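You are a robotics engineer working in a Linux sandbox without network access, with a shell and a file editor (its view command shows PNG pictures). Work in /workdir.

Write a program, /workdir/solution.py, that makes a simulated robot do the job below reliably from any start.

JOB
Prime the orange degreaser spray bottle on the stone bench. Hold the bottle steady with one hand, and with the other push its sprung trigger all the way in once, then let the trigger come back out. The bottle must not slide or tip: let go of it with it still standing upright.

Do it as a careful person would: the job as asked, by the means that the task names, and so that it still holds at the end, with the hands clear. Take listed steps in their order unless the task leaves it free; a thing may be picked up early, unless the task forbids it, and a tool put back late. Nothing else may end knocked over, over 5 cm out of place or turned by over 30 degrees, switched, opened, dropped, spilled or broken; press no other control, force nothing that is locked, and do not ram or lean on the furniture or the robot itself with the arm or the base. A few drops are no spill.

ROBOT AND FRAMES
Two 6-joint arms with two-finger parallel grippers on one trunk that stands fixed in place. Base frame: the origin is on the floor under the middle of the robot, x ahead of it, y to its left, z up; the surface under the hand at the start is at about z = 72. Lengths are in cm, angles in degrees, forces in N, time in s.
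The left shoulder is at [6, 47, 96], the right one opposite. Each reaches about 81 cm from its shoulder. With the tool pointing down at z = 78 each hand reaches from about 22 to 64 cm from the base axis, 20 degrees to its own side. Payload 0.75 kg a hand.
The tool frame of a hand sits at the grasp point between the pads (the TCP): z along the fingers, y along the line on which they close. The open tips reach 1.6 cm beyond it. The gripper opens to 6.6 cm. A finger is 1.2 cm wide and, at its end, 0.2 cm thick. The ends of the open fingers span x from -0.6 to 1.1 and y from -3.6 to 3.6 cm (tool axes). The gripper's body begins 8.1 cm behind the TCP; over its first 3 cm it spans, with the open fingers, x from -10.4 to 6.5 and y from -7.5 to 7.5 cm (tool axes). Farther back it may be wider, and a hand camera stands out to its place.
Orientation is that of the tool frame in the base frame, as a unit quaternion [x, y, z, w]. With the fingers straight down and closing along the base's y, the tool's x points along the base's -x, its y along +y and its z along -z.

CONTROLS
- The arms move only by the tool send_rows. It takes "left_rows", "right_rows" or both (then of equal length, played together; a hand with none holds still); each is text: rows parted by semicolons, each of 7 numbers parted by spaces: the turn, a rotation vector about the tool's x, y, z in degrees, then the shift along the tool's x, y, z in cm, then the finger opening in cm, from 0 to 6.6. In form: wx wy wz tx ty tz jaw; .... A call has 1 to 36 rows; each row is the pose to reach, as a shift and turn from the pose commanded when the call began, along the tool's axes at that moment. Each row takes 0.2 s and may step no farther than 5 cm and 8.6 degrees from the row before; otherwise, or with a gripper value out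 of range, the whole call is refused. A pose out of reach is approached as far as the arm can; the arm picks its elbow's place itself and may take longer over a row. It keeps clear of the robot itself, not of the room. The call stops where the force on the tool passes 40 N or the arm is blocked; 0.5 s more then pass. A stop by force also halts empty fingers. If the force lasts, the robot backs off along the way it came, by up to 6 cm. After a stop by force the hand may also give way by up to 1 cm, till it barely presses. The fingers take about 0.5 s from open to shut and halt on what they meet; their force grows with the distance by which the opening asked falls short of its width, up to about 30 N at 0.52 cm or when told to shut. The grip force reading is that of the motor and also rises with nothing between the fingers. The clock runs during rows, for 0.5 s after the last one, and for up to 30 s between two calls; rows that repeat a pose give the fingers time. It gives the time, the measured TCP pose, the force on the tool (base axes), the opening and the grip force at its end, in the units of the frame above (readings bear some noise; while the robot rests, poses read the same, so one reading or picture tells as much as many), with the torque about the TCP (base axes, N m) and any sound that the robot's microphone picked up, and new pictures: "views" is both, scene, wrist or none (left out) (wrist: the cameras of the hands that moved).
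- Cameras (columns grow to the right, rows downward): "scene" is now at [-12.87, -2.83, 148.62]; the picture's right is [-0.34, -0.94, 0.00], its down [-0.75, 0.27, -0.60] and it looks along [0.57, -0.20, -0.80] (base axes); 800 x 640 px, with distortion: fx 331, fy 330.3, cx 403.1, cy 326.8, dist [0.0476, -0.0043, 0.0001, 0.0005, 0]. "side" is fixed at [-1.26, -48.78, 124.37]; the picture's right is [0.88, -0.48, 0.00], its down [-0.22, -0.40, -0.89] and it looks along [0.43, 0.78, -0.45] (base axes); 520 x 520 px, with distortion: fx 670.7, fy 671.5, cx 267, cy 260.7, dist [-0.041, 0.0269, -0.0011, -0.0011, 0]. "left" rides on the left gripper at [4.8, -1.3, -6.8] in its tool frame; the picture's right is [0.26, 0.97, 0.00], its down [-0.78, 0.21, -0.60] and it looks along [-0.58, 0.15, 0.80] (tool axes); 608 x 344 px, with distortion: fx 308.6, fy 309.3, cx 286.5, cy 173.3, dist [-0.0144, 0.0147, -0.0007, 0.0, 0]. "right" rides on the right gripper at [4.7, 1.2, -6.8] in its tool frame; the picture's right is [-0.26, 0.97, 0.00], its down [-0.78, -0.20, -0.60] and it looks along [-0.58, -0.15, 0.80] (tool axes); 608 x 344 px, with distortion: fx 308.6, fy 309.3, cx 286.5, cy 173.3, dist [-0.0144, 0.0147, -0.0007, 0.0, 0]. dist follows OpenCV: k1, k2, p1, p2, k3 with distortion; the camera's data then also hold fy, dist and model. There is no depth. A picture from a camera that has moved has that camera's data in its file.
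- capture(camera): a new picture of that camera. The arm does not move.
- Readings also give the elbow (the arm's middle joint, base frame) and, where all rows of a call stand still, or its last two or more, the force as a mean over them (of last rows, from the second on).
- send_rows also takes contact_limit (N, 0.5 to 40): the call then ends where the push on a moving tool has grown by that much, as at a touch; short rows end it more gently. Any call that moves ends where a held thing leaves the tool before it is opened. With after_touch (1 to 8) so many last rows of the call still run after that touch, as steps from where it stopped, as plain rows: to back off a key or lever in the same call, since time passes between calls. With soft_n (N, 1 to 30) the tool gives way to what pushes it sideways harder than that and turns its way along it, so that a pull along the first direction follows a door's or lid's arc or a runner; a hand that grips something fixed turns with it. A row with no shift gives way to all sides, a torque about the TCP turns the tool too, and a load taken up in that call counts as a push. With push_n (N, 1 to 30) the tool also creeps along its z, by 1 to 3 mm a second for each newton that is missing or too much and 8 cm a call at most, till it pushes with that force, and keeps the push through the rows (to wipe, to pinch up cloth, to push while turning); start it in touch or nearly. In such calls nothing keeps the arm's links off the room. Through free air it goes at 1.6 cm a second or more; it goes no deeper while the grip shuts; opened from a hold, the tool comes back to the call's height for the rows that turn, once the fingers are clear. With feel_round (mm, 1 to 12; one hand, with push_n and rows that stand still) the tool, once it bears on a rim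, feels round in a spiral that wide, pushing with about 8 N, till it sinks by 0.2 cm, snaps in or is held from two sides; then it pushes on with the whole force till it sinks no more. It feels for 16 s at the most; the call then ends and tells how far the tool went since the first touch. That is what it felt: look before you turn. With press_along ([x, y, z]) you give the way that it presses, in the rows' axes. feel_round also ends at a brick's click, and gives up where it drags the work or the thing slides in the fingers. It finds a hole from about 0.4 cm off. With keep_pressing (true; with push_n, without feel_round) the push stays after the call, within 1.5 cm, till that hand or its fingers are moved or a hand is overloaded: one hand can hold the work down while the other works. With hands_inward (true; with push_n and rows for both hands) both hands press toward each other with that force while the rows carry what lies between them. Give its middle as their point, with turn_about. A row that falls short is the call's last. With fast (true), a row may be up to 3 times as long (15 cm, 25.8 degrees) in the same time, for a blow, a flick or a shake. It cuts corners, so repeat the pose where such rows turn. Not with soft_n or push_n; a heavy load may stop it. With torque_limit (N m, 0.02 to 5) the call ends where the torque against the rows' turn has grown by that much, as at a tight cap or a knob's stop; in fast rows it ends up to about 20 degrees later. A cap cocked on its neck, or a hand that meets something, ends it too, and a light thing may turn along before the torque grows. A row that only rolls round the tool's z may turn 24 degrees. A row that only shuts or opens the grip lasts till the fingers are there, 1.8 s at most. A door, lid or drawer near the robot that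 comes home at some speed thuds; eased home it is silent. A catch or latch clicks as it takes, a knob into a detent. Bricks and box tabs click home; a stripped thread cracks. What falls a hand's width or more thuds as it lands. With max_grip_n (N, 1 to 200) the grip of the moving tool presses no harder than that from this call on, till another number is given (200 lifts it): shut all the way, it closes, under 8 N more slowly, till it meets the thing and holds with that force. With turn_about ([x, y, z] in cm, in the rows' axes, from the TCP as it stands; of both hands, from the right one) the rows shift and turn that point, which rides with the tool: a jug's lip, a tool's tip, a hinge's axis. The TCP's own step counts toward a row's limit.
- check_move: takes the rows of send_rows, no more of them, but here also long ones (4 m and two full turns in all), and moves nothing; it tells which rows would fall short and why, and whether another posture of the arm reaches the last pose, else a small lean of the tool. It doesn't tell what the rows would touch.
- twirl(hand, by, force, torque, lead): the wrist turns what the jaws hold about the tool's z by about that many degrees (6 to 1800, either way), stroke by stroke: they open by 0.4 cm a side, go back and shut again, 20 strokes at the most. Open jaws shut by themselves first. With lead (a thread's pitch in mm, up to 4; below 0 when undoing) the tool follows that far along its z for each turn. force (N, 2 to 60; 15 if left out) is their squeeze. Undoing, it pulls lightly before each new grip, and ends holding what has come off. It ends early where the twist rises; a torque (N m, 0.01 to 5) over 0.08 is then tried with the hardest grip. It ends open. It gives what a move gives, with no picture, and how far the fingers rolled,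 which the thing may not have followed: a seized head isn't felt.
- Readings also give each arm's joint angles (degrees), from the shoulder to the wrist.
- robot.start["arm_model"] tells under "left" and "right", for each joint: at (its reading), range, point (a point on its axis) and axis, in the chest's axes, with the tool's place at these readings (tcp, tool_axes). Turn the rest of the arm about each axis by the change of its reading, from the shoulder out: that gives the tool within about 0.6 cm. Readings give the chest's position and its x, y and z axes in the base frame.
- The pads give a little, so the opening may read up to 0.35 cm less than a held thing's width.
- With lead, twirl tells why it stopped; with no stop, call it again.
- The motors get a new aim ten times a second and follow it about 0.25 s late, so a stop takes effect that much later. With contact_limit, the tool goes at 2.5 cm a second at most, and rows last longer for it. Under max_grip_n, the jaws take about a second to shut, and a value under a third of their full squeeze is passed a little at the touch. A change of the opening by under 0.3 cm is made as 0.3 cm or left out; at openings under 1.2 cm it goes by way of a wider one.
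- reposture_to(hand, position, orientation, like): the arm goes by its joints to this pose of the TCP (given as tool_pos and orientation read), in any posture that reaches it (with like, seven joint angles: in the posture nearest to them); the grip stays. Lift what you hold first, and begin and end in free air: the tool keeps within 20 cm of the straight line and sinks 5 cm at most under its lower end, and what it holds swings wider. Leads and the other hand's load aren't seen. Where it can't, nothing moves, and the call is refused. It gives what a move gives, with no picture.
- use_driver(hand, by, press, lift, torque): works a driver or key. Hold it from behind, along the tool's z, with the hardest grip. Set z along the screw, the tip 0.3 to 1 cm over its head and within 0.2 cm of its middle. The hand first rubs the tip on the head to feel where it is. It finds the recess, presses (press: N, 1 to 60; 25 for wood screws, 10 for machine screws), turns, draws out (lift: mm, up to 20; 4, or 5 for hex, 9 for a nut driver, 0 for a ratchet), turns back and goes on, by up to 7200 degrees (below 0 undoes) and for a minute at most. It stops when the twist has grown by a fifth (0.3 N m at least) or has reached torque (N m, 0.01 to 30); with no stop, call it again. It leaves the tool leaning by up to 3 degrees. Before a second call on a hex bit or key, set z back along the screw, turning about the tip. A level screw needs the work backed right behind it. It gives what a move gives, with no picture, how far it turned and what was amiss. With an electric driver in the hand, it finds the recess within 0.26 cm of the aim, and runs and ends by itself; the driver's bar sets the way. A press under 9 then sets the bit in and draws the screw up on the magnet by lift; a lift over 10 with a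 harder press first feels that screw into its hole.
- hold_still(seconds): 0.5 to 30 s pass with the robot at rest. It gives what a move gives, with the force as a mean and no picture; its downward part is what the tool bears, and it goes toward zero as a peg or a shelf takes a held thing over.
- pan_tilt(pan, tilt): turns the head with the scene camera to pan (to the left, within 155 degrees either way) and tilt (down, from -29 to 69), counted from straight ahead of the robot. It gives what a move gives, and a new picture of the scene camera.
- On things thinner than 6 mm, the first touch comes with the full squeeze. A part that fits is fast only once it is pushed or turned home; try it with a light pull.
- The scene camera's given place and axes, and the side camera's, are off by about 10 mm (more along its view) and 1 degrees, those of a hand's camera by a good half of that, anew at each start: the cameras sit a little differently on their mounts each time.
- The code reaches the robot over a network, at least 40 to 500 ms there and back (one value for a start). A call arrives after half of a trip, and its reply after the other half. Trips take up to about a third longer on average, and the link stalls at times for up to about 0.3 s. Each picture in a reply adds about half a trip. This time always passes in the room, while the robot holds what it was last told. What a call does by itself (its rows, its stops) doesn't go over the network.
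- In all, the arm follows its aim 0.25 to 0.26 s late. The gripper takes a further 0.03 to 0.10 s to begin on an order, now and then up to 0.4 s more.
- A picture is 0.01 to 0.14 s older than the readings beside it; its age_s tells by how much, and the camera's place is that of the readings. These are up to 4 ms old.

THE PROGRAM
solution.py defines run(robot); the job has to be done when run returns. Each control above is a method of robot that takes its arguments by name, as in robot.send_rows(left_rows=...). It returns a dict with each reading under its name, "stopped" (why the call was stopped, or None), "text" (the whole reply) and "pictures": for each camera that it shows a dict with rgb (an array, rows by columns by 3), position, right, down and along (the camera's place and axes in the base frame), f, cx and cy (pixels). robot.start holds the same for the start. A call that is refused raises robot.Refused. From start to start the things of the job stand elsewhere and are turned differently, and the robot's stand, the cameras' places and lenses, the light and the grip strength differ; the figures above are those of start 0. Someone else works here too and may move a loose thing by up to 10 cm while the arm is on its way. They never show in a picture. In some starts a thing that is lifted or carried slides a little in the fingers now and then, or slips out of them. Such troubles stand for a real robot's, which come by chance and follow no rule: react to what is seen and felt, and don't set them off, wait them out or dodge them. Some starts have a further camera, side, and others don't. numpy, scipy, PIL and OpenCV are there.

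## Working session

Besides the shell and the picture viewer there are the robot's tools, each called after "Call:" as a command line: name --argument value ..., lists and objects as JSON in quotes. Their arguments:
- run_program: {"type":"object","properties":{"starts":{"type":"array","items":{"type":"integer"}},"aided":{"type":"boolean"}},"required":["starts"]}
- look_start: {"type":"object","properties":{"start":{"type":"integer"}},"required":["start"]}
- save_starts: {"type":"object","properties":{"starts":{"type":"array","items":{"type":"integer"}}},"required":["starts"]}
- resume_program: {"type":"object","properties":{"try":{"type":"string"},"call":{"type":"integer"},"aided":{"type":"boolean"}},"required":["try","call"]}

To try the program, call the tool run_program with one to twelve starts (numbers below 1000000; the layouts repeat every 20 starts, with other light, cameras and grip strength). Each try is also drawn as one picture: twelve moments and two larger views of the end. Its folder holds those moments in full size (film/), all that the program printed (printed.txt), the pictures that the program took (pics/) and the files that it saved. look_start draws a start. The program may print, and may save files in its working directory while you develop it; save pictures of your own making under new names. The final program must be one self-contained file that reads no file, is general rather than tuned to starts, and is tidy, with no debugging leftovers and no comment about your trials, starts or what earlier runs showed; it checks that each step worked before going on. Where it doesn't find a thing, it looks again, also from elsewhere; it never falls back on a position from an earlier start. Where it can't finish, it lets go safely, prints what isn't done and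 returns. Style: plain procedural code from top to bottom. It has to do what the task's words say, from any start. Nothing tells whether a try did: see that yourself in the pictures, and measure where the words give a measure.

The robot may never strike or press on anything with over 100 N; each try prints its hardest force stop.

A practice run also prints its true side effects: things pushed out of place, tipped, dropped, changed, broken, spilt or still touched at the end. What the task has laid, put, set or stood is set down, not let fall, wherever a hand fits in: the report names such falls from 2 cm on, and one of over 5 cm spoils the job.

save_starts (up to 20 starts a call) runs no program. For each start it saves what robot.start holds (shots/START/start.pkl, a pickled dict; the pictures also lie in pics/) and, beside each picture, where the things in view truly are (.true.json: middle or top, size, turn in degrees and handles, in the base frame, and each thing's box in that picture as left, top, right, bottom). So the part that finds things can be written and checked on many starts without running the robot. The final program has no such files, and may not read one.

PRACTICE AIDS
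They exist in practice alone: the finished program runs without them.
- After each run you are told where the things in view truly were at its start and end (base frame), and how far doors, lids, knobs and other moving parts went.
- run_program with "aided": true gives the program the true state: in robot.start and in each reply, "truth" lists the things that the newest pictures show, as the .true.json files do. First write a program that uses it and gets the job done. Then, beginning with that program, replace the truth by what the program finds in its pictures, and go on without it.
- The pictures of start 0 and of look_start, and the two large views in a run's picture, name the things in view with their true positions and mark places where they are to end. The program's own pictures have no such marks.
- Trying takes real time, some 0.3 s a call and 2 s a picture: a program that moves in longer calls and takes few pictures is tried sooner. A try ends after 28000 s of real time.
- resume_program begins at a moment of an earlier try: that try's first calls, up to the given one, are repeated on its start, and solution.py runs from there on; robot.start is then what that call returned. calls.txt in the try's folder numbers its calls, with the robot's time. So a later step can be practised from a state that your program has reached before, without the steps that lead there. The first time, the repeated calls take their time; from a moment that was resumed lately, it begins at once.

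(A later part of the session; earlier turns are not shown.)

Call:
run_program --starts '[7857,7010,242,9114,9117,9110,9112,9118]' --aided true

```text
start 7857: the program ran to its end; ended at 170 s after 92 calls; force stops 0; side effects: none; picture: runs/020_start7857/film.png
truly, at the start (base frame, cm): degreaser spray middle [40.9, 6.3, 83.2], turned 15.0 degrees; degreaser spray trigger middle [37.9, 5.5, 90.0], turned to -0.0 degrees (shut 0.0, open 20.0); cover bolt middle [55.0, 30.4, 72.4], turned -26.0 degrees; cover bolt middle [57.0, 37.4, 72.4], turned 51.0 degrees; flywheel nut middle [62.5, 33.5, 72.5], turned -70.0 degrees; bent holding rod middle [63.9, 25.6, 72.3], turned -152.0 degrees; flat screwdriver middle [64.8, 11.0, 73.1], turned -24.0 degrees; puller bolt middle [75.5, 22.5, 77.9], turned to 0.0 degrees (shut 0.0, open 1440.0); puller spindle middle [75.5, 22.5, 75.6], slid to 0.0 (shut 0.0, open 0.6); small ring spanner middle [64.9, 1.8, 72.4], turned 157.0 degrees; flywheel puller middle [75.5, 22.5, 74.0], turned -90.0 degrees; pliers middle [61.7, -1.8, 72.8], turned 160.0 degrees; long ring spanner middle [67.7, 3.2, 72.4], turned 156.0 degrees; short t-spanner middle [73.2, 16.4, 73.0], turned -117.0 degrees; magneto cover middle [71.0, 49.3, 74.6], turned -104.0 degrees; long t-spanner middle [72.5, 14.2, 72.7], turned -115.0 degrees
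truly, at the end (base frame, cm): degreaser spray middle [40.7, 6.3, 83.2], turned 16.0 degrees; degreaser spray trigger middle [37.8, 5.4, 90.0], turned to -0.0 degrees (shut 0.0, open 20.0)
truly, parts that move: degreaser spray trigger turns from 0 (shut) to 20 (open) degrees: -0 at the start, -0 to 20 on the way, -0 at the end; puller bolt turns from 0 (shut) to 1440 (open) degrees: 0 at the start, 0 to 0 on the way, 0 at the end; puller spindle slides from 0 (shut) to 6 (open) mm: 0 at the start, 0 to 0 on the way, 0 at the end
Primed. The bottle stands upright, 0.2 cm from where it was found.

start 7010: the program ran to its end; ended at 171 s after 89 calls; force stops 0; side effects: none; picture: runs/020_start7010/film.png
truly, at the start (base frame, cm): degreaser spray middle [36.4, 0.7, 83.2], turned 38.0 degrees; degreaser spray trigger middle [34.0, -1.2, 90.0], turned to -0.0 degrees (shut 0.0, open 20.0); cover bolt middle [50.0, 30.4, 72.4], turned -26.0 degrees; flat screwdriver middle [59.8, 11.0, 73.1], turned -24.0 degrees; bent holding rod middle [58.9, 25.6, 72.3], turned -152.0 degrees; cover bolt middle [52.0, 37.4, 72.4], turned 51.0 degrees; pliers middle [56.7, -1.8, 72.8], turned 160.0 degrees; flywheel nut middle [57.5, 33.5, 72.5], turned -70.0 degrees; small ring spanner middle [59.9, 1.8, 72.4], turned 157.0 degrees; long ring spanner middle [62.7, 3.2, 72.4], turned 156.0 degrees; puller bolt middle [70.5, 22.5, 77.9], turned to 0.0 degrees (shut 0.0, open 1440.0); puller spindle middle [70.5, 22.5, 75.6], slid to 0.0 (shut 0.0, open 0.6); short t-spanner middle [68.2, 16.4, 73.0], turned -117.0 degrees; flywheel puller middle [70.5, 22.5, 74.0], turned -90.0 degrees; long t-spanner middle [67.5, 14.2, 72.7], turned -115.0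 degrees
truly, at the end (base frame, cm): degreaser spray middle [36.4, 0.7, 83.2], turned 39.0 degrees; degreaser spray trigger middle [34.0, -1.2, 90.0], turned to -0.0 degrees (shut 0.0, open 20.0); cover bolt middle [50.0, 30.4, 72.4], turned -26.0 degrees; cover bolt middle [52.0, 37.4, 72.4], turned 51.0 degrees
truly, parts that move: degreaser spray trigger turns from 0 (shut) to 20 (open) degrees: -0 at the start, -0 to 20 on the way, -0 at the end; puller bolt turns from 0 (shut) to 1440 (open) degrees: 0 at the start, 0 to 0 on the way, 0 at the end; puller spindle slides from 0 (shut) to 6 (open) mm: 0 at the start, 0 to 0 on the way, 0 at the end
Primed. The bottle stands upright, 0.1 cm from where it was found.

start 242: the program ran to its end; ended at 136 s after 80 calls; force stops 0; side effects: none; picture: runs/020_start242/film.png
truly, at the start (base frame, cm): degreaser spray middle [46.7, 8.9, 83.2], turned -78.0 degrees; degreaser spray trigger middle [46.1, 11.9, 90.0], turned to -0.0 degrees (shut 0.0, open 20.0); cover bolt middle [55.0, 30.4, 72.4], turned -26.0 degrees; cover bolt middle [57.0, 37.4, 72.4], turned 51.0 degrees; flat screwdriver middle [64.8, 11.0, 73.1], turned -24.0 degrees; flywheel nut middle [62.5, 33.5, 72.5], turned -70.0 degrees; bent holding rod middle [63.9, 25.6, 72.3], turned -152.0 degrees; pliers middle [61.7, -1.8, 72.8], turned 160.0 degrees; small ring spanner middle [64.9, 1.8, 72.4], turned 157.0 degrees; long ring spanner middle [67.7, 3.2, 72.4], turned 156.0 degrees; puller bolt middle [75.5, 22.5, 77.9], turned to 0.0 degrees (shut 0.0, open 1440.0); puller spindle middle [75.5, 22.5, 75.6], slid to 0.0 (shut 0.0, open 0.6); flywheel puller middle [75.5, 22.5, 74.0], turned -90.0 degrees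; short t-spanner middle [73.2, 16.4, 73.0], turned -117.0 degrees
truly, at the end (base frame, cm): degreaser spray middle [46.7, 8.9, 83.2], turned -78.0 degrees; degreaser spray trigger middle [46.1, 11.9, 90.0], turned to -0.0 degrees (shut 0.0, open 20.0)
truly, parts that move: degreaser spray trigger turns from 0 (shut) to 20 (open) degrees: -0 at the start, -0 to 20 on the way, -0 at the end; puller bolt turns from 0 (shut) to 1440 (open) degrees: 0 at the start, 0 to 0 on the way, 0 at the end; puller spindle slides from 0 (shut) to 6 (open) mm: 0 at the start, 0 to 0 on the way, 0 at the end
Primed. The bottle stands upright, 0.0 cm from where it was found.

start 9114: the program ran to its end; ended at 146 s after 88 calls; force stops 0; side effects: none; picture: runs/020_start9114/film.png
truly, at the start (base frame, cm): degreaser spray middle [35.6, -7.6, 83.2], turned -22.0 degrees; degreaser spray trigger middle [32.8, -6.4, 90.0], turned to -0.0 degrees (shut 0.0, open 20.0); flat screwdriver middle [59.8, 6.0, 73.1], turned -24.0 degrees; cover bolt middle [50.0, 25.4, 72.4], turned -26.0 degrees; pliers middle [56.7, -6.8, 72.8], turned 160.0 degrees; small ring spanner middle [59.8, -3.3, 72.4], turned 157.0 degrees; long ring spanner middle [62.7, -1.8, 72.4], turned 156.0 degrees; bent holding rod middle [58.9, 20.6, 72.3], turned -152.0 degrees; cover bolt middle [52.0, 32.4, 72.4], turned 51.0 degrees; flywheel nut middle [57.5, 28.5, 72.5], turned -70.0 degrees
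truly, at the end (base frame, cm): degreaser spray middle [35.7, -7.7, 83.2], turned -21.0 degrees; degreaser spray trigger middle [32.8, -6.6, 90.0], turned to -0.0 degrees (shut 0.0, open 20.0); cover bolt middle [52.0, 32.4, 72.4], turned 51.0 degrees; cover bolt middle [50.0, 25.4, 72.4], turned -26.0 degrees
truly, parts that move: degreaser spray trigger turns from 0 (shut) to 20 (open) degrees: -0 at the start, -0 to 20 on the way, -0 at the end; puller bolt turns from 0 (shut) to 1440 (open) degrees: 0 at the start, 0 to 0 on the way, 0 at the end; puller spindle slides from 0 (shut) to 6 (open) mm: 0 at the start, 0 to 0 on the way, 0 at the end
Primed. The bottle stands upright, 0.1 cm from where it was found.

start 9117: the program ran to its end; ended at 156 s after 90 calls; force stops 0; side effects: none; picture: runs/020_start9117/film.png
truly, at the start (base frame, cm): degreaser spray middle [40.9, 6.3, 83.2], turned 15.0 degrees; degreaser spray trigger middle [37.9, 5.5, 90.0], turned to -0.0 degrees (shut 0.0, open 20.0); cover bolt middle [55.0, 30.4, 72.4], turned -26.0 degrees; cover bolt middle [57.0, 37.4, 72.4], turned 51.0 degrees; flywheel nut middle [62.5, 33.5, 72.5], turned -70.0 degrees; bent holding rod middle [63.9, 25.6, 72.3], turned -152.0 degrees; magneto cover middle [71.0, 49.3, 74.6], turned -104.0 degrees; puller bolt middle [75.5, 22.5, 77.9], turned to 0.0 degrees (shut 0.0, open 1440.0); flat screwdriver middle [64.8, 11.0, 73.1], turned -24.0 degrees; puller spindle middle [75.5, 22.5, 75.6], slid to 0.0 (shut 0.0, open 0.6); cover bolt middle [55.6, 63.9, 72.4], turned -9.0 degrees; flywheel puller middle [75.5, 22.5, 74.0], turned -90.0 degrees; pliers middle [61.7, -1.8, 72.8], turned 160.0 degrees; small ring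 spanner middle [64.9, 1.8, 72.4], turned 157.0 degrees; cover bolt middle [79.4, 37.1, 72.4], turned 91.0 degrees; cover bolt middle [60.0, 66.8, 72.4], turned -49.0 degrees
truly, at the end (base frame, cm): degreaser spray middle [40.9, 6.5, 83.2], turned 16.0 degrees; degreaser spray trigger middle [37.9, 5.7, 90.0], turned to -0.0 degrees (shut 0.0, open 20.0)
truly, parts that move: degreaser spray trigger turns from 0 (shut) to 20 (open) degrees: -0 at the start, -0 to 20 on the way, -0 at the end; puller bolt turns from 0 (shut) to 1440 (open) degrees: 0 at the start, 0 to 0 on the way, 0 at the end; puller spindle slides from 0 (shut) to 6 (open) mm: 0 at the start, 0 to 0 on the way, 0 at the end
Primed. The bottle stands upright, 0.2 cm from where it was found.

start 9110: the program ran to its end; ended at 135 s after 84 calls; force stops 0; side effects: none; picture: runs/020_start9110/film.png
truly, at the start (base frame, cm): degreaser spray middle [36.4, 0.7, 83.2], turned 38.0 degrees; degreaser spray trigger middle [34.0, -1.2, 90.0], turned to -0.0 degrees (shut 0.0, open 20.0); pliers middle [56.7, -1.8, 72.8], turned 160.0 degrees; cover bolt middle [50.0, 30.4, 72.4], turned -26.0 degrees; small ring spanner middle [59.9, 1.7, 72.4], turned 157.0 degrees; long ring spanner middle [62.7, 3.2, 72.4], turned 156.0 degrees; flat screwdriver middle [59.8, 11.0, 73.1], turned -24.0 degrees; bent holding rod middle [58.9, 25.6, 72.3], turned -152.0 degrees; flywheel nut middle [57.5, 33.5, 72.5], turned -70.0 degrees; puller bolt middle [70.5, 22.5, 77.9], turned to 0.0 degrees (shut 0.0, open 1440.0); puller spindle middle [70.5, 22.5, 75.6], slid to 0.0 (shut 0.0, open 0.6); flywheel puller middle [70.5, 22.5, 74.0], turned -90.0 degrees; short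 t-spanner middle [68.2, 16.4, 73.0], turned -117.0 degrees; long t-spanner middle [67.5, 14.1, 72.7], turned -115.0 degrees
truly, at the end (base frame, cm): degreaser spray middle [36.4, 0.7, 83.2], turned 39.0 degrees; degreaser spray trigger middle [34.0, -1.2, 90.0], turned to -0.0 degrees (shut 0.0, open 20.0); cover bolt middle [50.0, 30.4, 72.4], turned -26.0 degrees; cover bolt middle [52.1, 37.4, 72.4], turned 51.0 degrees
truly, parts that move: degreaser spray trigger turns from 0 (shut) to 20 (open) degrees: -0 at the start, -0 to 20 on the way, -0 at the end; puller bolt turns from 0 (shut) to 1440 (open) degrees: 0 at the start, 0 to 0 on the way, 0 at the end; puller spindle slides from 0 (shut) to 6 (open) mm: 0 at the start, 0 to 0 on the way, 0 at the end
Primed. The bottle stands upright, 0.1 cm from where it was found.

start 9112: the program ran to its end; ended at 146 s after 82 calls; force stops 0; side effects: none; picture: runs/020_start9112/film.png
truly, at the start (base frame, cm): degreaser spray middle [35.2, 5.7, 83.2], turned -42.0 degrees; degreaser spray trigger middle [32.9, 7.7, 90.0], turned to -0.0 degrees (shut 0.0, open 20.0); pliers middle [56.7, -6.8, 72.8], turned 160.0 degrees; small ring spanner middle [59.8, -3.3, 72.4], turned 157.0 degrees; long ring spanner middle [62.7, -1.8, 72.4], turned 156.0 degrees; flat screwdriver middle [59.8, 6.0, 73.1], turned -24.0 degrees; cover bolt middle [50.0, 25.4, 72.4], turned -26.0 degrees; cover bolt middle [52.0, 32.4, 72.4], turned 51.0 degrees; long t-spanner middle [67.5, 9.1, 72.7], turned -115.0 degrees; flywheel nut middle [57.5, 28.5, 72.5], turned -70.0 degrees; bent holding rod middle [58.9, 20.6, 72.3], turned -152.0 degrees; short t-spanner middle [68.2, 11.4, 73.0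], turned -117.0 degrees; puller bolt middle [70.5, 17.5, 77.9], turned to 0.0 degrees (shut 0.0, open 1440.0)
truly, at the end (base frame, cm): degreaser spray middle [35.1, 5.6, 83.2], turned -41.0 degrees; degreaser spray trigger middle [32.8, 7.6, 90.0], turned to -0.0 degrees (shut 0.0, open 20.0); cover bolt middle [52.0, 32.4, 72.4], turned 51.0 degrees; cover bolt middle [50.0, 25.4, 72.4], turned -26.0 degrees
truly, parts that move: degreaser spray trigger turns from 0 (shut) to 20 (open) degrees: -0 at the start, -0 to 20 on the way, -0 at the end; puller bolt turns from 0 (shut) to 1440 (open) degrees: 0 at the start, 0 to 0 on the way, 0 at the end; puller spindle slides from 0 (shut) to 6 (open) mm: 0 at the start, 0 to 0 on the way, 0 at the end
Primed. The bottle stands upright, 0.1 cm from where it was found.

start 9118: the program ran to its end; ended at 135 s after 80 calls; force stops 0; side effects: none; picture: runs/020_start9118/film.png
truly, at the start (base frame, cm): degreaser spray middle [34.5, -3.0, 83.2], turned 43.0 degrees; degreaser spray trigger middle [32.3, -5.1, 90.0], turned to -0.0 degrees (shut 0.0, open 20.0); cover bolt middle [50.0, 20.4, 72.4], turned -26.0 degrees; pliers middle [56.7, -11.8, 72.8], turned 160.0 degrees; flat screwdriver middle [59.8, 1.0, 73.1], turned -24.0 degrees; cover bolt middle [52.0, 27.4, 72.4], turned 51.0 degrees; bent holding rod middle [58.9, 15.6, 72.3], turned -152.0 degrees; small ring spanner middle [59.8, -8.3, 72.4], turned 157.0 degrees; flywheel nut middle [57.5, 23.5, 72.5], turned -70.0 degrees; long ring spanner middle [62.7, -6.8, 72.4], turned 156.0 degrees; puller bolt middle [70.5, 12.5, 77.9], turned to 0.0 degrees (shut 0.0, open 1440.0); puller spindle middle [70.5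, 12.5, 75.6], slid to 0.0 (shut 0.0, open 0.6); flywheel puller middle [70.5, 12.5, 74.0], turned -90.0 degrees
truly, at the end (base frame, cm): degreaser spray middle [34.5, -2.9, 83.2], turned 44.0 degrees; degreaser spray trigger middle [32.2, -5.0, 90.0], turned to -0.0 degrees (shut 0.0, open 20.0); cover bolt middle [50.6, 53.9, 72.4], turned -9.0 degrees; cover bolt middle [52.0, 27.4, 72.4], turned 51.0 degrees
truly, parts that move: degreaser spray trigger turns from 0 (shut) to 20 (open) degrees: -0 at the start, -0 to 20 on the way, -0 at the end; puller bolt turns from 0 (shut) to 1440 (open) degrees: 0 at the start, 0 to 0 on the way, 0 at the end; puller spindle slides from 0 (shut) to 6 (open) mm: 0 at the start, 0 to 0 on the way, 0 at the end
Primed. The bottle stands upright, 0.2 cm from where it was found.
```

```bash
cd /workdir && cat src/p*.py > solution.py && wc solution.py && awk 'length>120' solution.py | head && python -c "import ast;ast.parse(open('solution.py').read())" && (python -m pyflakes solution.py || true) && sed -n 1,330p solution.py
```

```text
  902  5729 44297 solution.py
"""Prime a trigger spray bottle: one hand holds its head or neck, a finger of the other pushes the trigger.

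Poses are 4x4 matrices in cm. The bottle's frame stands on the bench under the neck, with x toward
the nozzle and z up. The arms are not where their motors say, so each hand keeps its own estimate
of that frame, which its camera renews after every step.
"""
import contextlib
import itertools

import cv2
import numpy as np
from numpy.linalg import inv, norm
from scipy.spatial import ConvexHull
from scipy.spatial.transform import Rotation

HANDS = ("left", "right")
BENCH_Z = 72.0
OPEN = 6.6
PRESS_DOWN = 6.0  # N with which the holding hand keeps the bottle on the bench


class Trouble(Exception):
    """A step did not work."""


# ---------------------------------------------------------------- geometry

def frame(rotation, position):
    pose = np.eye(4)
    pose[:3, :3], pose[:3, 3] = rotation, position
    return pose


def shift(x, y, z):
    return frame(np.eye(3), [x, y, z])


def spin(vector):
    return cv2.Rodrigues(np.asarray(vector, float))[0]


def spin_vector(rotation):
    return Rotation.from_matrix(rotation).as_rotvec()


def nearest_rotation(matrix):
    u, _, vt = np.linalg.svd(matrix)
    return u @ vt


def carry(pose, points):
    return np.asarray(points, float) @ pose[:3, :3].T + pose[:3, 3]


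def nudge(pose, step, centre):
    """The pose shifted by step[:3] and turned by step[3:6] about a centre, all in its own axes."""
    rotation = spin(step[3:6])
    return pose @ frame(rotation, centre - rotation @ centre + step[:3])


def difference(start, end, centre):
    """The step with which nudge leads from start to end."""
    change = inv(start) @ end
    return np.r_[carry(change, centre) - centre, spin_vector(change[:3, :3])]


def between(start, end, share):
    return nudge(start, share * difference(start, end, np.zeros(3)), np.zeros(3))


def gap(a, b):
    """Distance in cm and angle in degrees between two poses."""
    return norm(a[:3, 3] - b[:3, 3]), np.degrees(norm(spin_vector(a[:3, :3].T @ b[:3, :3])))


# ---------------------------------------------------------------- the bottle's shape

ORANGE, WHITE = 0, 1
# Rings of body, neck and collar: height, half length, half width, squareness.
BODY = [(0, 3.55, 2.05, 2.6), (0.35, 3.92, 2.42, 2.6), (1, 4.02, 2.5, 2.6), (7, 4.03, 2.5, 2.6),
        (8.2, 3.92, 2.42, 2.55), (9.3, 3.55, 2.25, 2.5), (10.5, 2.95, 2.0, 2.4), (12, 2.18, 1.74, 2.3),
        (13.3, 1.55, 1.46, 2.1), (14.3, 1.3, 1.3, 2), (16.4, 1.3, 1.3, 2)]
COLLAR = [(16.3, 1.6, 1.6, 2), (18.09, 1.63, 1.63, 2), (18.27, 0.9, 0.9, 2)]
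STEM = [(18.2, 1.06, 1.06, 2), (19.7, 1.06, 1.06, 2)]
# Side outlines (x, z) of the flat parts.
HEAD = np.array([(-1.58, 19.12), (1.22, 19.34), (4.21, 20.26), (4.39, 20.54), (4.38, 22.21), (4.09, 22.5),
                 (-2.1, 22.17), (-2.78, 21.83), (-3.17, 21.32), (-3.93, 18.7), (-3.8, 18.31), (-3.25, 18.06)])
NOZZLE = np.array([(4.2, 20.66), (5.71, 20.66), (5.71, 22.16), (4.2, 22.16)])
TRIGGER = np.array([(2.96, 20.3), (3.91, 20.3), (4.62, 17.53), (3.91, 17.76), (3.83, 15.69), (4.29, 15.64)])
HEAD_HALF, HEAD_BEVEL, NOZZLE_HALF, TRIGGER_HALF = 1.19, 0.3, 0.78, 0.61
PIVOT = np.array([3.45, 0, 20.3])
TRIGGER_TRAVEL = 20.0
CENTRE = np.array([1.0, 0, 19.0])


def rings(table):
    t = np.arange(32) * np.pi / 16
    c, s = np.cos(t), np.sin(t)
    return np.vstack([np.column_stack([a * np.sign(c) * abs(c) ** (2 / p), b * np.sign(s) * abs(s) ** (2 / p),
                                       np.full(32, z)]) for z, a, b, p in table])


def slab(outline, half):
    return np.vstack([np.insert(outline, 1, y, axis=1) for y in (half, -half)])


def inset(outline, depth):
    edge = np.roll(outline, -1, 0) - outline
    normal = np.column_stack([-edge[:, 1], edge[:, 0]]) / norm(edge, axis=1)[:, None]
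    corner = normal + np.roll(normal, 1, 0)
    return outline + depth * corner / norm(corner, axis=1)[:, None]


def solid(points, colour):
    """A convex part: its corners, its colour and its bounding planes."""
    return points, colour, np.unique(ConvexHull(points).equations.round(4), axis=0)


def rigid_parts():
    parts = [solid(rings(table), ORANGE) for table in (BODY[:8], BODY[7:9], BODY[8:10], BODY[9:], COLLAR, STEM)]
    for corners in (list(range(9)), [0, 6, 7, 8, 9, 10, 11]):
        layers = [slab(inset(HEAD, HEAD_BEVEL * (1 - np.cos(a)))[corners], HEAD_HALF - HEAD_BEVEL * (1 - np.sin(a)))
                  for a in np.radians([10, 45, 80])]
        parts.append(solid(np.vstack(layers), WHITE))
    parts.append(solid(np.vstack([slab(NOZZLE, NOZZLE_HALF - 0.08), slab(inset(NOZZLE, 0.11), NOZZLE_HALF)]), ORANGE))
    return parts


RIGID = rigid_parts()


def trigger_pose(angle):
    return nudge(np.eye(4), np.radians([0, 0, 0, 0, angle, 0]), PIVOT)


def bottle_parts(angle=0.0):
    """The bottle with its trigger, the last two parts, pushed in by an angle."""
    return RIGID + [solid(carry(trigger_pose(angle), slab(piece, TRIGGER_HALF)), ORANGE)
                    for piece in (TRIGGER[:4], TRIGGER[2:])]


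# ---------------------------------------------------------------- pictures

def prepare(picture):
    """The picture without distortion, with a map of how orange each pixel is and one of the usable pixels."""
    lens = np.array([[picture["f"], 0, picture["cx"]], [0, picture.get("fy", picture["f"]), picture["cy"]], [0, 0, 1]])
    height, width = picture["rgb"].shape[:2]
    mx, my = cv2.initUndistortRectifyMap(lens, np.array(picture.get("dist", np.zeros(5)), float), None, lens,
                                         (width, height), cv2.CV_32FC1)
    rgb = cv2.remap(picture["rgb"], mx, my, cv2.INTER_CUBIC, borderMode=cv2.BORDER_REPLICATE)
    rgb = cv2.GaussianBlur(rgb.astype(np.float32), (0, 0), 0.7)
    light = np.log((rgb + 20) / (270 - rgb))  # roughly undoes the camera's tone curve, so that glare keeps its hue
    pixels = light[::4, ::4].reshape(-1, 3)
    pixels = pixels[pixels.mean(1) >= np.median(pixels.mean(1)) - 0.4]
    r, g, b = cv2.split(light - np.median(pixels - pixels.mean(1, keepdims=True), axis=0).clip(-0.4, 0.4))
    hue = (g - b) / np.maximum(r - b, 0.01)
    axes = nearest_rotation(np.column_stack([picture["right"], picture["down"], picture["along"]]))
    return dict(lens=lens, rgb=rgb, camera=frame(axes, picture["position"]),
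                orange=np.clip((r - b - 0.29) / 0.5, 0, 1) * np.clip((hue - 0.1) / 0.12, 0, 1),
                usable=((mx > 1) & (mx < width - 2) & (my > 1) & (my < height - 2)).astype(np.uint8))


def project(view, points):
    return points[..., :2] / points[..., 2:] * np.diag(view["lens"])[:2] + view["lens"][:2, 2]


def sample(image, pixels):
    return cv2.remap(image, pixels[..., 0].astype(np.float32), pixels[..., 1].astype(np.float32), cv2.INTER_LINEAR)


def across(pixels, normals, reach):
    """Lines of half-pixel steps across an edge; they run one pixel beyond the reach."""
    return pixels[:, None] + np.arange(-reach - 1, reach + 1.01, 0.5)[None, :, None] * normals[:, None]


def peaks(score, reach):
    """Offset and height of each line's highest score; the height is 0 where that lies at an end."""
    top = score.argmax(1)
    k, line = np.clip(top, 1, score.shape[1] - 2), np.arange(len(top))
    a, b, c = score[line, k - 1], score[line, k], score[line, k + 1]
    return k / 2 - reach + 0.25 * (a - c) / np.minimum(a - 2 * b + c, -1e-6) * (k == top), b * (k == top)


def slopes(view, pose, points, normals, centre):
    """How far each outline point moves along its normal in the picture as the pose is nudged."""
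    seen, focal = carry(pose, points), np.diag(view["lens"])[:2]
    g = np.column_stack([normals * focal / seen[:, 2:], -(normals * focal * seen[:, :2]).sum(1) / seen[:, 2] ** 2])
    g = g @ pose[:3, :3]
    return np.hstack([g, np.cross(points - centre, g)])


def robust_step(slope, offset, weight, reach, away, spread):
    """The step that best explains the edge offsets, for a pose that is already away from its prior."""
    stiffness, step = 1 / np.square(spread), np.zeros(len(spread))
    for k in range(6):
        w = weight / (1 + ((offset - slope @ step) / max(reach * 0.6 ** (k + 1), 0.7)) ** 2) / 4
        step = np.linalg.solve(slope.T @ (slope * w[:, None]) + np.diag(stiffness),
                               slope.T @ (w * offset) - stiffness * away)
    return step


# ---------------------------------------------------------------- a hand camera's place, from its own fingers

# Outline of the open +y finger as its hand's camera sees it, in the tool frame.
FINGER = np.array([(1.35, 4.816, -1.5), (0.747, 3.507, 1.507), (0.747, 3.305, 1.507),
                   (-0.222, 3.292, 1.487), (-1.671, 3.695, -2.5)])
TIP = np.array([0.26, 0, 1.5])


def finger_outline(view, mount):
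    """Points on the edges of the open fingers, their pixels and their outward normals."""
    points, ahead = [], []
    for side, (k, count) in itertools.product((1, -1), ((0, 22), (2, 10), (3, 22))):
        a, b = FINGER[k:k + 2] * [1, side, 1]
        points.append(a + np.linspace(0.1, 0.9, count)[:, None] * (b - a))
        ahead.append(points[-1] + 0.01 * side * (b - a))
    points = np.vstack(points)
    pixels = project(view, carry(mount, points))
    along = project(view, carry(mount, np.vstack(ahead))) - pixels
    return points, pixels, np.column_stack([-along[:, 1], along[:, 0]]) / norm(along, axis=1)[:, None]


def fit_mount(views, nominal):
    """The tool's pose in its camera's frame, and the share of the fingers' edges that bear it out."""
    points, _, normals = finger_outline(views[0], nominal)
    level = cv2.GaussianBlur(np.mean([np.log(v["rgb"].mean(2) + 20) for v in views], axis=0), (0, 0), 1.5)
    sideways = np.arange(-1.5, 1.51, 0.1)
    grid = np.array(list(itertools.product(sideways, sideways, np.arange(-2.2, 2.21, 0.2))))
    pixels = np.clip(project(views[0], carry(nominal, points) + grid[:, None]), 4, np.array(level.shape[::-1]) - 5)
    contrast = np.clip(sample(level, pixels + 3 * normals) - sample(level, pixels - 3 * normals), -0.2, 0.5)
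    mount, centre = shift(*grid[contrast.mean(1).argmax()]) @ nominal, inv(nominal)[:3, 3]
    for reach in (10, 8, 6, 4, 3, 2, 2):
        points, pixels, normals = finger_outline(views[0], mount)
        lines = across(pixels, normals, reach)
        offset, weight = [], []
        for view in views:
            grey = sample(view["rgb"], lines).mean(2)
            at, rise = peaks(grey[:, 4:] - grey[:, :-4], reach)
            offset.append(at)
            weight.append(np.minimum(rise / 30, 1) * (rise > 8) * sample(view["usable"], lines).all(1))
        slope = np.tile(slopes(views[0], mount, points, normals, centre), (len(views), 1))
        mount = nudge(mount, robust_step(slope, np.hstack(offset), np.hstack(weight), reach,
                                         difference(nominal, mount, centre), [0.7] * 3 + [0.012] * 3), centre)
    return mount, ((np.array(weight) > 0) & (np.abs(offset) < 1)).any(0).mean()


def hide_fingers(view, mount, jaw):
    hidden = np.zeros_like(view["usable"])
    for side in (1, -1):
        corners = project(view, carry(mount, (FINGER - [0, (OPEN - jaw) / 2, 0]) * [1, side, 1]))
        corners[[0, 4]] += 7 * (corners[[0, 4]] - corners[[1, 3]])
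        cv2.fillConvexPoly(hidden, np.round(corners).astype(np.int32), 1)
    view["usable"] *= 1 - cv2.dilate(hidden, np.ones((7, 7), np.uint8))


# ---------------------------------------------------------------- the bottle in a picture

def outline(view, parts, pose, spacing):
    """Visible points of the parts' outlines: place, pixel, outward normal, part, and +1, -1 or 0
    for orange inside, orange outside or none."""
    rows = []
    for k, (corners, colour, _) in enumerate(parts):
        seen = carry(pose, corners)
        if seen[:, 2].min() < 1:
            continue
        pixels = project(view, seen)
        a = cv2.convexHull(pixels.astype(np.float32), returnPoints=False).ravel()
        b = np.roll(a, -1)
        edge = pixels[b] - pixels[a]
        length = norm(edge, axis=1) + 1e-9
        run = np.arange(spacing / 2, length.sum(), spacing)
        j = np.searchsorted(np.cumsum(length), run)
        f = 1 - (np.cumsum(length)[j] - run) / length[j]
        f = (f / (f + (1 - f) * seen[b[j], 2] / seen[a[j], 2]))[:, None]
        rows.append(np.column_stack([corners[a[j]] * (1 - f) + corners[b[j]] * f, edge[j, 1] / length[j],
                                     -edge[j, 0] / length[j], np.full(len(j), k), np.full(len(j), colour)]))
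    rows = np.vstack(rows + [np.zeros((0, 7))])
    pixels = project(view, carry(pose, rows[:, :3]))
    spot = np.clip(pixels, 0, np.array(view["usable"].shape[::-1]) - 1).astype(int)
    inside = view["usable"][spot[:, 1], spot[:, 0]] * (abs(spot - pixels).max(1) < 1) > 0
    rows, pixels = rows[inside], pixels[inside]
    # A ray that just misses the part tells whether the point is hidden, and what lies behind it.
    seen, eye = carry(pose, rows[:, :3]), inv(pose)[:3, 3]
    rays = (seen + np.insert(rows[:, 3:5], 2, 0, axis=1) * 0.7 * seen[:, 2:] / view["lens"][0, 0]) @ pose[:3, :3]
    nearest, behind = np.full(len(rows), np.inf), np.full(len(rows), -1)
    for k, (_, colour, planes) in enumerate(parts):
        rate = rays @ planes[:, :3].T
        depth = -(planes[:, :3] @ eye + planes[:, 3]) / np.where(abs(rate) < 1e-9, 1e-9, rate)
        enter, leave = np.where(rate < 0, depth, -np.inf).max(1), np.where(rate >= 0, depth, np.inf).min(1)
        hit = (enter < leave) & (leave > 0) & (enter < nearest) & (rows[:, 5] != k)
        nearest[hit], behind[hit] = enter[hit], colour
    keep = (nearest > 0.995) & (behind != rows[:, 6])
    sign = np.where(rows[:, 6] == ORANGE, 1, np.where(behind == ORANGE, -1, 0))
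    return rows[keep, :3], pixels[keep], rows[keep, 3:5], rows[keep, 5], sign[keep]


def find_edges(view, pixels, normals, sign, reach):
    """Offset of the best edge along each normal, and its weight, which is 0 where there is none."""
    lines, along = across(pixels, normals, reach), normals[:, None, ::-1] * [-1, 1]
    rgb = sum(sample(view["rgb"], lines + k * along) for k in (-1.2, 0, 1.2)) / 3
    orange, usable = sample(view["orange"], lines), sample(view["usable"], lines)
    strength = np.sqrt(norm(rgb[:, 3:-1] - rgb[:, 1:-3], axis=2) / 12)
    drop = np.sqrt(np.clip((orange[:, :-4] - orange[:, 4:]) * sign[:, None], 0, 1))
    plain = 0.8 * (1 - np.maximum(orange[:, :-4], orange[:, 4:]))
    score = strength * np.where(sign[:, None] != 0, drop, plain) * usable[:, :-4] * usable[:, 4:]
    offset, height = peaks(score * np.exp(-0.5 * np.linspace(-1.1, 1.1, score.shape[1]) ** 2), reach)
    return offset, np.minimum(height, 1.2) * (height > 0.4)


def fit_outline(view, pose, angle, spread, reaches, spacing=4.0):
    """The bottle's pose in the camera's frame and its trigger's angle, drawn onto the edges from a guess that is
    good to the given spread, with the shares of the whole outline and of the trigger's that are found."""
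    guess, guessed_angle = pose, angle
    for reach in reaches:
        points, pixels, normals, part, sign = outline(view, bottle_parts(angle), pose, spacing)
        if len(points) < 25:
            return dict(pose=pose, angle=angle, share=0.0, trigger_share=0.0)
        offset, weight = find_edges(view, pixels, normals, sign, reach)
        slope, on_trigger = slopes(view, pose, points, normals, CENTRE), part >= len(RIGID)
        slope = np.column_stack([slope, np.radians(slopes(view, pose, points, normals, PIVOT)[:, 4]) * on_trigger])
        away = np.r_[difference(guess, pose, CENTRE), angle - guessed_angle]
        step = robust_step(slope, offset, weight, reach, away, spread)
        pose, angle = nudge(pose, step, CENTRE), angle + step[6]
    found = (weight > 0) * np.exp(-0.5 * (offset - slope @ step) ** 2)
    return dict(pose=pose, angle=angle, share=found.sum() / max(len(found), 100),
                trigger_share=found[on_trigger].sum() / max(on_trigger.sum(), 15))


def match_orange(view, pose, radius, scales):
    """The pose, swung about the camera and moved nearer or farther, whose orange parts cover the most orange."""
python3.13: No module named pyflakes
```

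```bash
cd /workdir && sed -n 330,620p solution.py
```

```text
    """The pose, swung about the camera and moved nearer or farther, whose orange parts cover the most orange."""
    pad = radius // 2
    cover = cv2.resize((view["orange"] - 0.35) * view["usable"], None, fx=0.5, fy=0.5, interpolation=cv2.INTER_AREA)
    cover = cv2.copyMakeBorder(cover, *[2 * pad] * 4, cv2.BORDER_CONSTANT, value=0)
    best, found = 0, pose
    for scale in scales:
        moved = shift(*carry(pose, CENTRE) * (scale - 1)) @ pose
        mask = np.zeros(np.array(cover.shape) - 2 * pad, np.uint8)
        for corners, colour, _ in sorted(bottle_parts(), key=lambda part: -carry(moved, part[0])[:, 2].mean()):
            seen = carry(moved, corners)
            if seen[:, 2].min() > 1:
                hull = cv2.convexHull(np.round(8 * (project(view, seen) / 2 + pad)).astype(np.int32))
                cv2.fillConvexPoly(mask, hull, int(colour == ORANGE), shift=3)
        _, top, _, at = cv2.minMaxLoc(cv2.matchTemplate(cover, mask.astype(np.float32), cv2.TM_CCORR))
        if top > best and mask.any():
            middle = np.argwhere(mask).mean(0)[::-1] - pad
            a, b = [inv(view["lens"]) @ np.r_[2 * p, 1] for p in (middle, middle + at - pad)]
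            best, found = top, frame(spin(np.cross(a / norm(a), b / norm(b))), [0, 0, 0]) @ moved
    return found


def track(view, expected, first=False, trigger=None):
    """The best fit in a hand camera's picture: searched widely at a first look and nearby after it. The trigger
    is taken to be out, unless its last angle is given."""
    if first:
        guesses = [(match_orange(view, frame(spin([0, 0, roll]), [0, 0, 0]) @ expected, 140,
                                 (0.75, 0.87, 1, 1.13, 1.27)), 0) for roll in (0, -0.1, 0.1)]
        spread = [2, 2, 2, 0.06, 0.06, 0.08, 0.01]
    elif trigger is None:
        guesses, spread = [(expected, 0)], [0.5] * 3 + [0.015] * 3 + [0.01]
    else:
        guesses = [(expected, trigger + more) for more in (-4, 0, 4, 8)]
        spread = [0.3, 0.3, 0.3, 0.008, 0.008, 0.025, 10]
    return max((fit_outline(view, pose, angle, spread, reaches) for pose, angle in guesses
                for reaches in ((24, 18, 12, 8, 6, 4, 3, 2, 2), (10, 8, 6, 4, 3, 2, 2))), key=lambda fit: fit["share"])


def standing(x, y, yaw):
    return frame(spin([0, 0, np.radians(yaw)]), [x, y, BENCH_Z])


def upright(pose):
    """The bottle standing on the bench with its neck and heading as in the given pose."""
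    x, y, _ = carry(pose, [0, 0, 16])
    return standing(x, y, np.degrees(np.arctan2(pose[1, 0], pose[0, 0])))


def search_scene(view):
    """The standing bottle's pose in the base frame from a head picture, and the share of its outline that is found."""
    best = None, 0.0
    _, _, stats, middles = cv2.connectedComponentsWithStats(
        cv2.morphologyEx((view["orange"] > 0.6).astype(np.uint8), cv2.MORPH_CLOSE, np.ones((3, 3), np.uint8)))
    eye, blobs = view["camera"][:3, 3], []
    for area, middle in zip(stats[1:, cv2.CC_STAT_AREA], middles[1:]):
        ray = view["camera"][:3, :3] @ inv(view["lens"]) @ np.r_[middle, 1]
        x, y, _ = eye + ray * (BENCH_Z + 7 - eye[2]) / min(ray[2], -1e-3)
        if area > 80 and 15 < x < 70 and abs(y) < 45:
            blobs.append((area, x, y))
    for (_, x, y), yaw in itertools.product(sorted(blobs)[-2:], range(0, 360, 20)):
        pose = match_orange(view, inv(view["camera"]) @ standing(x, y, yaw), 20, [1])
        fit = fit_outline(view, pose, 0, [2, 2, 1, 0.015, 0.015, 0.2, 0.01], (5, 4, 3, 2, 2, 2), 2.0)
        if fit["share"] > best[1]:
            best = upright(view["camera"] @ fit["pose"]), fit["share"]
    return best


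# ---------------------------------------------------------------- the arms

JOINTS = [0, 1, 3, 4, 5, 6]
# Degrees by which friction leaves each joint short of its aim, going down and going up.
LAG = np.array([[0.18, 1.0, 0.65, 0.45, 0.36, 0.25], [0.18, 0.87, 0.42, 0.39, 0.36, 0.3]])
STIFFNESS = np.array([220, 290, 280, 80, 120, 40])  # N cm for each degree
EASE = np.array([1, 0.01, 0.01, 1, 1, 3])  # how readily each joint is used for a short push
NEAR_ENOUGH = np.array([0.07, 0.08, 0.1, 0.25, 0.18, 0.4])


def tool_pose(reply, hand):
    return frame(Rotation.from_quat(reply[hand + "_orientation"]).as_matrix(), reply[hand + "_tool_pos"])


def new_arm(start, hand):
    """What is known of an arm: its kinematics, its last command and its camera's place."""
    model, chest = start["arm_model"][hand], frame(np.array(start["chest axes"]).T, start["chest position"])
    axes = np.array(model["axis"])[JOINTS] @ chest[:3, :3].T
    arm = dict(hand=hand, zero=np.array(model["at"])[JOINTS], limits=np.array(model["range"])[JOINTS],
               points=carry(chest, np.array(model["point"])[JOINTS]), axes=axes / norm(axes, axis=1)[:, None],
               tool=chest @ frame(nearest_rotation(np.array(model["tool_axes"]).T), model["tcp"]),
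               aim=tool_pose(start, hand), jaw=OPEN)
    arm["mount"] = inv(prepare(start["pictures"][hand])["camera"]) @ arm["aim"]
    return arm


def forward(arm, angles):
    """The tool's pose, and a point and the axis of each joint."""
    pose, points, axes = np.eye(4), [], []
    for point, axis, angle in zip(arm["points"], arm["axes"], np.radians(angles - arm["zero"])):
        points.append(carry(pose, point))
        axes.append(pose[:3, :3] @ axis)
        pose = nudge(pose, np.r_[0, 0, 0, axis * angle], point)
    return pose @ arm["tool"], np.array(points), np.array(axes)


def inverse(arm, goal, guess):
    """Joint angles near the guess that put the tool at the goal, or None."""
    angles = np.array(guess, float)
    for _ in range(40):
        pose, points, axes = forward(arm, angles)
        miss = np.r_[goal[:3, 3] - pose[:3, 3], 20 * cv2.Rodrigues(goal[:3, :3] @ pose[:3, :3].T)[0].ravel()]
        if abs(miss).max() < 0.003:
            return angles
        slope = np.vstack([np.cross(axes, pose[:3, 3] - points).T, 20 * axes.T])
        step = np.degrees(np.linalg.solve(slope.T @ slope + 0.3 * np.eye(6), slope.T @ miss))
        angles += step * min(1, 25 / abs(step).max())
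    return None


def posture(arm, goal):
    """Joint angles for a pose, with the elbow up and the wrist bent forward, or None."""
    wrist = carry(goal, carry(inv(arm["tool"]), arm["points"][4]))
    if norm(wrist - arm["points"][1]) > 60:
        return None
    for roll in (0, 90, -90):
        angles = inverse(arm, goal, [arm["zero"][0], 0, 80, roll, 50, 0])
        if angles is not None:
            if np.sin(np.radians(angles[4])) < 0:
                angles[3:] = angles[3] + 180, -angles[4], angles[5] + 180
            angles = (angles + 180) % 360 - 180
            if (angles > arm["limits"][:, 0]).all() and (angles < arm["limits"][:, 1]).all():
                return angles
    return None


def wrist_move(arm, angles, point, move):
    """Joint angles that move a point of the tool a short way, without rolling it. The fingers may swing a little,
    which spares the shoulder and the elbow: their friction makes a move jerky and reads as a great force."""
    goal = carry(forward(arm, angles)[0], point) + move
    for _ in range(4):
        pose, points, axes = forward(arm, angles)
        slope = np.column_stack([np.cross(axes, carry(pose, point) - points), axes @ pose[:3, 2]])
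        eased = EASE[:, None] * slope
        angles = angles + np.degrees(eased @ np.linalg.solve(slope.T @ eased, np.r_[goal - carry(pose, point), 0]))
    return angles


def angles_at(bot, arm, pose):
    angles = inverse(arm, pose, np.array(bot["now"][arm["hand"] + "_joint angles"])[JOINTS])
    if angles is None:
        raise Trouble(f"the {arm['hand']} arm cannot reach where it has to go")
    return angles


def here(bot, arm):
    return tool_pose(bot["now"], arm["hand"])


def play(bot, paths, views="none", **options):
    """Move the hands named in paths through their poses, together, in one call."""
    for hand, poses in paths.items():
        steps = [difference(bot[hand]["aim"], pose, np.zeros(3)) for pose in poses]
        options[hand + "_rows"] = "; ".join(
            " ".join(f"{x:.3f}" for x in (*np.degrees(step[3:]), *step[:3], bot[hand]["jaw"])) for step in steps)
    try:
        reply = bot["now"] = bot["robot"].send_rows(views=views, **options)
    except bot["robot"].Refused as refusal:
        raise Trouble(f"a move was refused: {refusal}") from refusal
    hitch = reply["stopped"] or ("out of reach" if "out of reach" in reply["text"] else None)
    for hand, poses in paths.items():
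        bot[hand]["aim"] = tool_pose(reply, hand) if hitch else poses[-1]
    if hitch:
        raise Trouble(f"a move of the {' and '.join(paths)} hand fell short: {hitch}")


def send(bot, arm, poses, **options):
    for first in range(0, len(poses), 36):
        play(bot, {arm["hand"]: poses[first:first + 36]}, **options)


def straight(start, goal, stride):
    distance, angle = gap(start, goal)
    count = int(max(distance / stride, angle / min(3 * stride, 7))) + 1
    return [between(start, goal, k / count) for k in range(1, count + 1)]


def swing(bot, arm, goal):
    """Move by the joints to the given angles."""
    start = angles_at(bot, arm, arm["aim"])
    for count in itertools.count(int(abs(goal - start).max() / 9) + 1):
        poses = [forward(arm, angles)[0] for angles in np.linspace(start, goal, count + 1)]
        if (np.max([gap(a, b) for a, b in zip(poses, poses[1:])], axis=0) < (3.0, 7.5)).all():
            return send(bot, arm, poses[1:])


def aim_for(bot, arm, goal):
    """The command that brings the tool's reading to the goal: beyond it by what each joint lags."""
    want, now, aim = (angles_at(bot, arm, pose) for pose in (goal, here(bot, arm), arm["aim"]))
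    way = np.sign(want - now) * (abs(want - now) > NEAR_ENOUGH)
    lead = np.clip((aim - now) * way, 0.7 * np.where(way < 0, LAG[0], LAG[1]), 2.5)
    return forward(arm, np.where(way != 0, want + way * lead, aim))[0]


def aim_to_bear(arm, angles, point, force, lag=0):
    """The command with which the soft arm, standing at these angles, bears with a force on a point of its tool."""
    pose, points, axes = forward(arm, angles)
    return forward(arm, angles + lag + np.cross(axes, carry(pose, point) - points) @ force / STIFFNESS)[0]


def settle(bot, arm, goal, stride=1.0):
    send(bot, arm, straight(arm["aim"], aim_for(bot, arm, goal), stride))


def relax(bot, arm):
    """Aim at where the tool is, so that it does not creep on."""
    send(bot, arm, straight(arm["aim"], here(bot, arm), 2.0))


def set_jaw(bot, arm, opening, force=200):
    arm["jaw"] = opening
    send(bot, arm, [arm["aim"]] * 8, max_grip_n=force)
    return bot["now"][arm["hand"] + "_gripper_width"]


def hand_picture(bot, arm):
    send(bot, arm, [arm["aim"]], views="wrist")
    return prepare(bot["now"]["pictures"][arm["hand"]])


# ---------------------------------------------------------------- where the hands go

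# Balls (x, y, z, radius) that wrap a gripper's body in its tool frame, and a finger whose pad is at y = 0.
BODY_BALLS = np.array([(0, 5, -9.5, 2.8), (0, -5, -9.5, 2.8), (0, 0, -10, 3.5), (0, 0, -14, 3.5),
                       (5, 0, -8.5, 2.8), (-7.5, 0, -9.5, 3.3)])
FINGER_BALLS = np.array([(0.2, 0.2, 0.9, 0.6), (0.1, 0.6, -1.2, 1.3), (0, 1, -4.5, 2)])
# Boxes (lowest and highest corner) to keep off: the robot's table, the bench with its tools, the engine behind it.
ROOM = np.array([[(-50, -80, 0), (17.5, 80, 83.5)], [(0, -100, 0), (100, 100, 75)], [(70, -100, 0), (130, 100, 108)]])
FRICTION = np.array([40, 270, 150, 30, 45, 10])  # N cm in each joint


def hand_axes(heading, pitch, camera_up):
    """Tool axes for fingers that point along a heading and down by a pitch, with level jaws."""
    heading, pitch = np.radians([heading, pitch])
    z = np.array([np.cos(heading) * np.cos(pitch), np.sin(heading) * np.cos(pitch), -np.sin(pitch)])
    y = np.array([np.sin(heading), -np.cos(heading), 0]) * (1 if camera_up else -1)
    return np.column_stack([np.cross(y, z), y, z])


def head_grip(heading, pitch, along):
    """A way to grip the flat sides of the head, from behind or from the front: the hand's poses in the
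    bottle's frame from its first look on, the width that it will hold, and a cost."""
    poses = [frame(hand_axes(heading, pitch + steeper, False), [along, 0, 20]) @ shift(*[x, 0, -z] - TIP)
             for steeper, x, z in ((8, 8, 14), (2, 4, 9.5), (0, 1.5, 6), (0, 0.3, 3), (0, 0, 0))]
    return dict(poses=poses, width=2 * HEAD_HALF, cost=0.3 * lack(pitch, 60, 40) + 0.1 * abs(along), point=TIP)


def neck_grip(heading):
    """A way to grip the round neck from behind and aside, under the head's tail."""
    poses = [frame(hand_axes(heading, 12, True), [0, 0, 15]) @ shift(*[x, 0, 0.9 - z] - TIP)
             for x, z in ((8, 16), (3.5, 10), (0.5, 6.5), (0, 3), (0, 0))]
    return dict(poses=poses, width=2.6, cost=0.8, point=TIP)


def all_grips():
    return ([head_grip(*way) for way in itertools.product((0, 180), (40, 50, 60, 70), (-1.5, 0, 1.5))]
            + [neck_grip(heading) for heading in (-50, -35, 35, 50)])


def trigger_push(side, slant, pitch):
    """A way to bring the tip of an open hand's front finger before the trigger. The hand comes from one
    side, turned toward the front by the slant, so that its other finger clears the neck."""
    axes = hand_axes(-side * (90 + slant), pitch, True)
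    finger = TIP + [0, np.sign(axes[0, 1]) * OPEN / 2, 0]
    ready = frame(axes, [4.9 + slant / 75, side * min(slant - 40, 0) / 100, 16.7]) @ shift(*-finger)
    poses = [shift(ahead, 0, 0) @ ready @ shift(x, 0, -z)
             for ahead, x, z in ((0, 5, 15), (0, 2, 8), (0.2, 0.5, 4), (0.1, 0, 1.8), (0, 0, 0))]
    cost = lack(slant, 30, 12) + 0.4 * lack(-slant, -35, -60) + 0.3 * lack(-pitch, -15, -30)
    return dict(poses=poses, width=OPEN, cost=cost, point=finger, side=side)


def all_pushes():
    return [trigger_push(*way) for way in itertools.product((1, -1), (12, 20, 30, 40, 50, 60), (10, 20, 30))]


def arm_balls(arm, angles, jaw):
    pose, points, _ = forward(arm, angles)
    balls = np.vstack([BODY_BALLS] + [(FINGER_BALLS + [0, jaw / 2, 0, 0]) * [1, side, 1, 1] for side in (1, -1)])
    forearm = np.insert(np.linspace(points[2], points[4], 7), 3, 3.5, axis=1)
    return np.vstack([np.column_stack([carry(pose, balls[:, :3]), balls[:, 3]]), forearm])


def apart(a, b):
    return (norm(a[:, None, :3] - b[:, :3], axis=2) - a[:, None, 3] - b[:, 3]).min()
```

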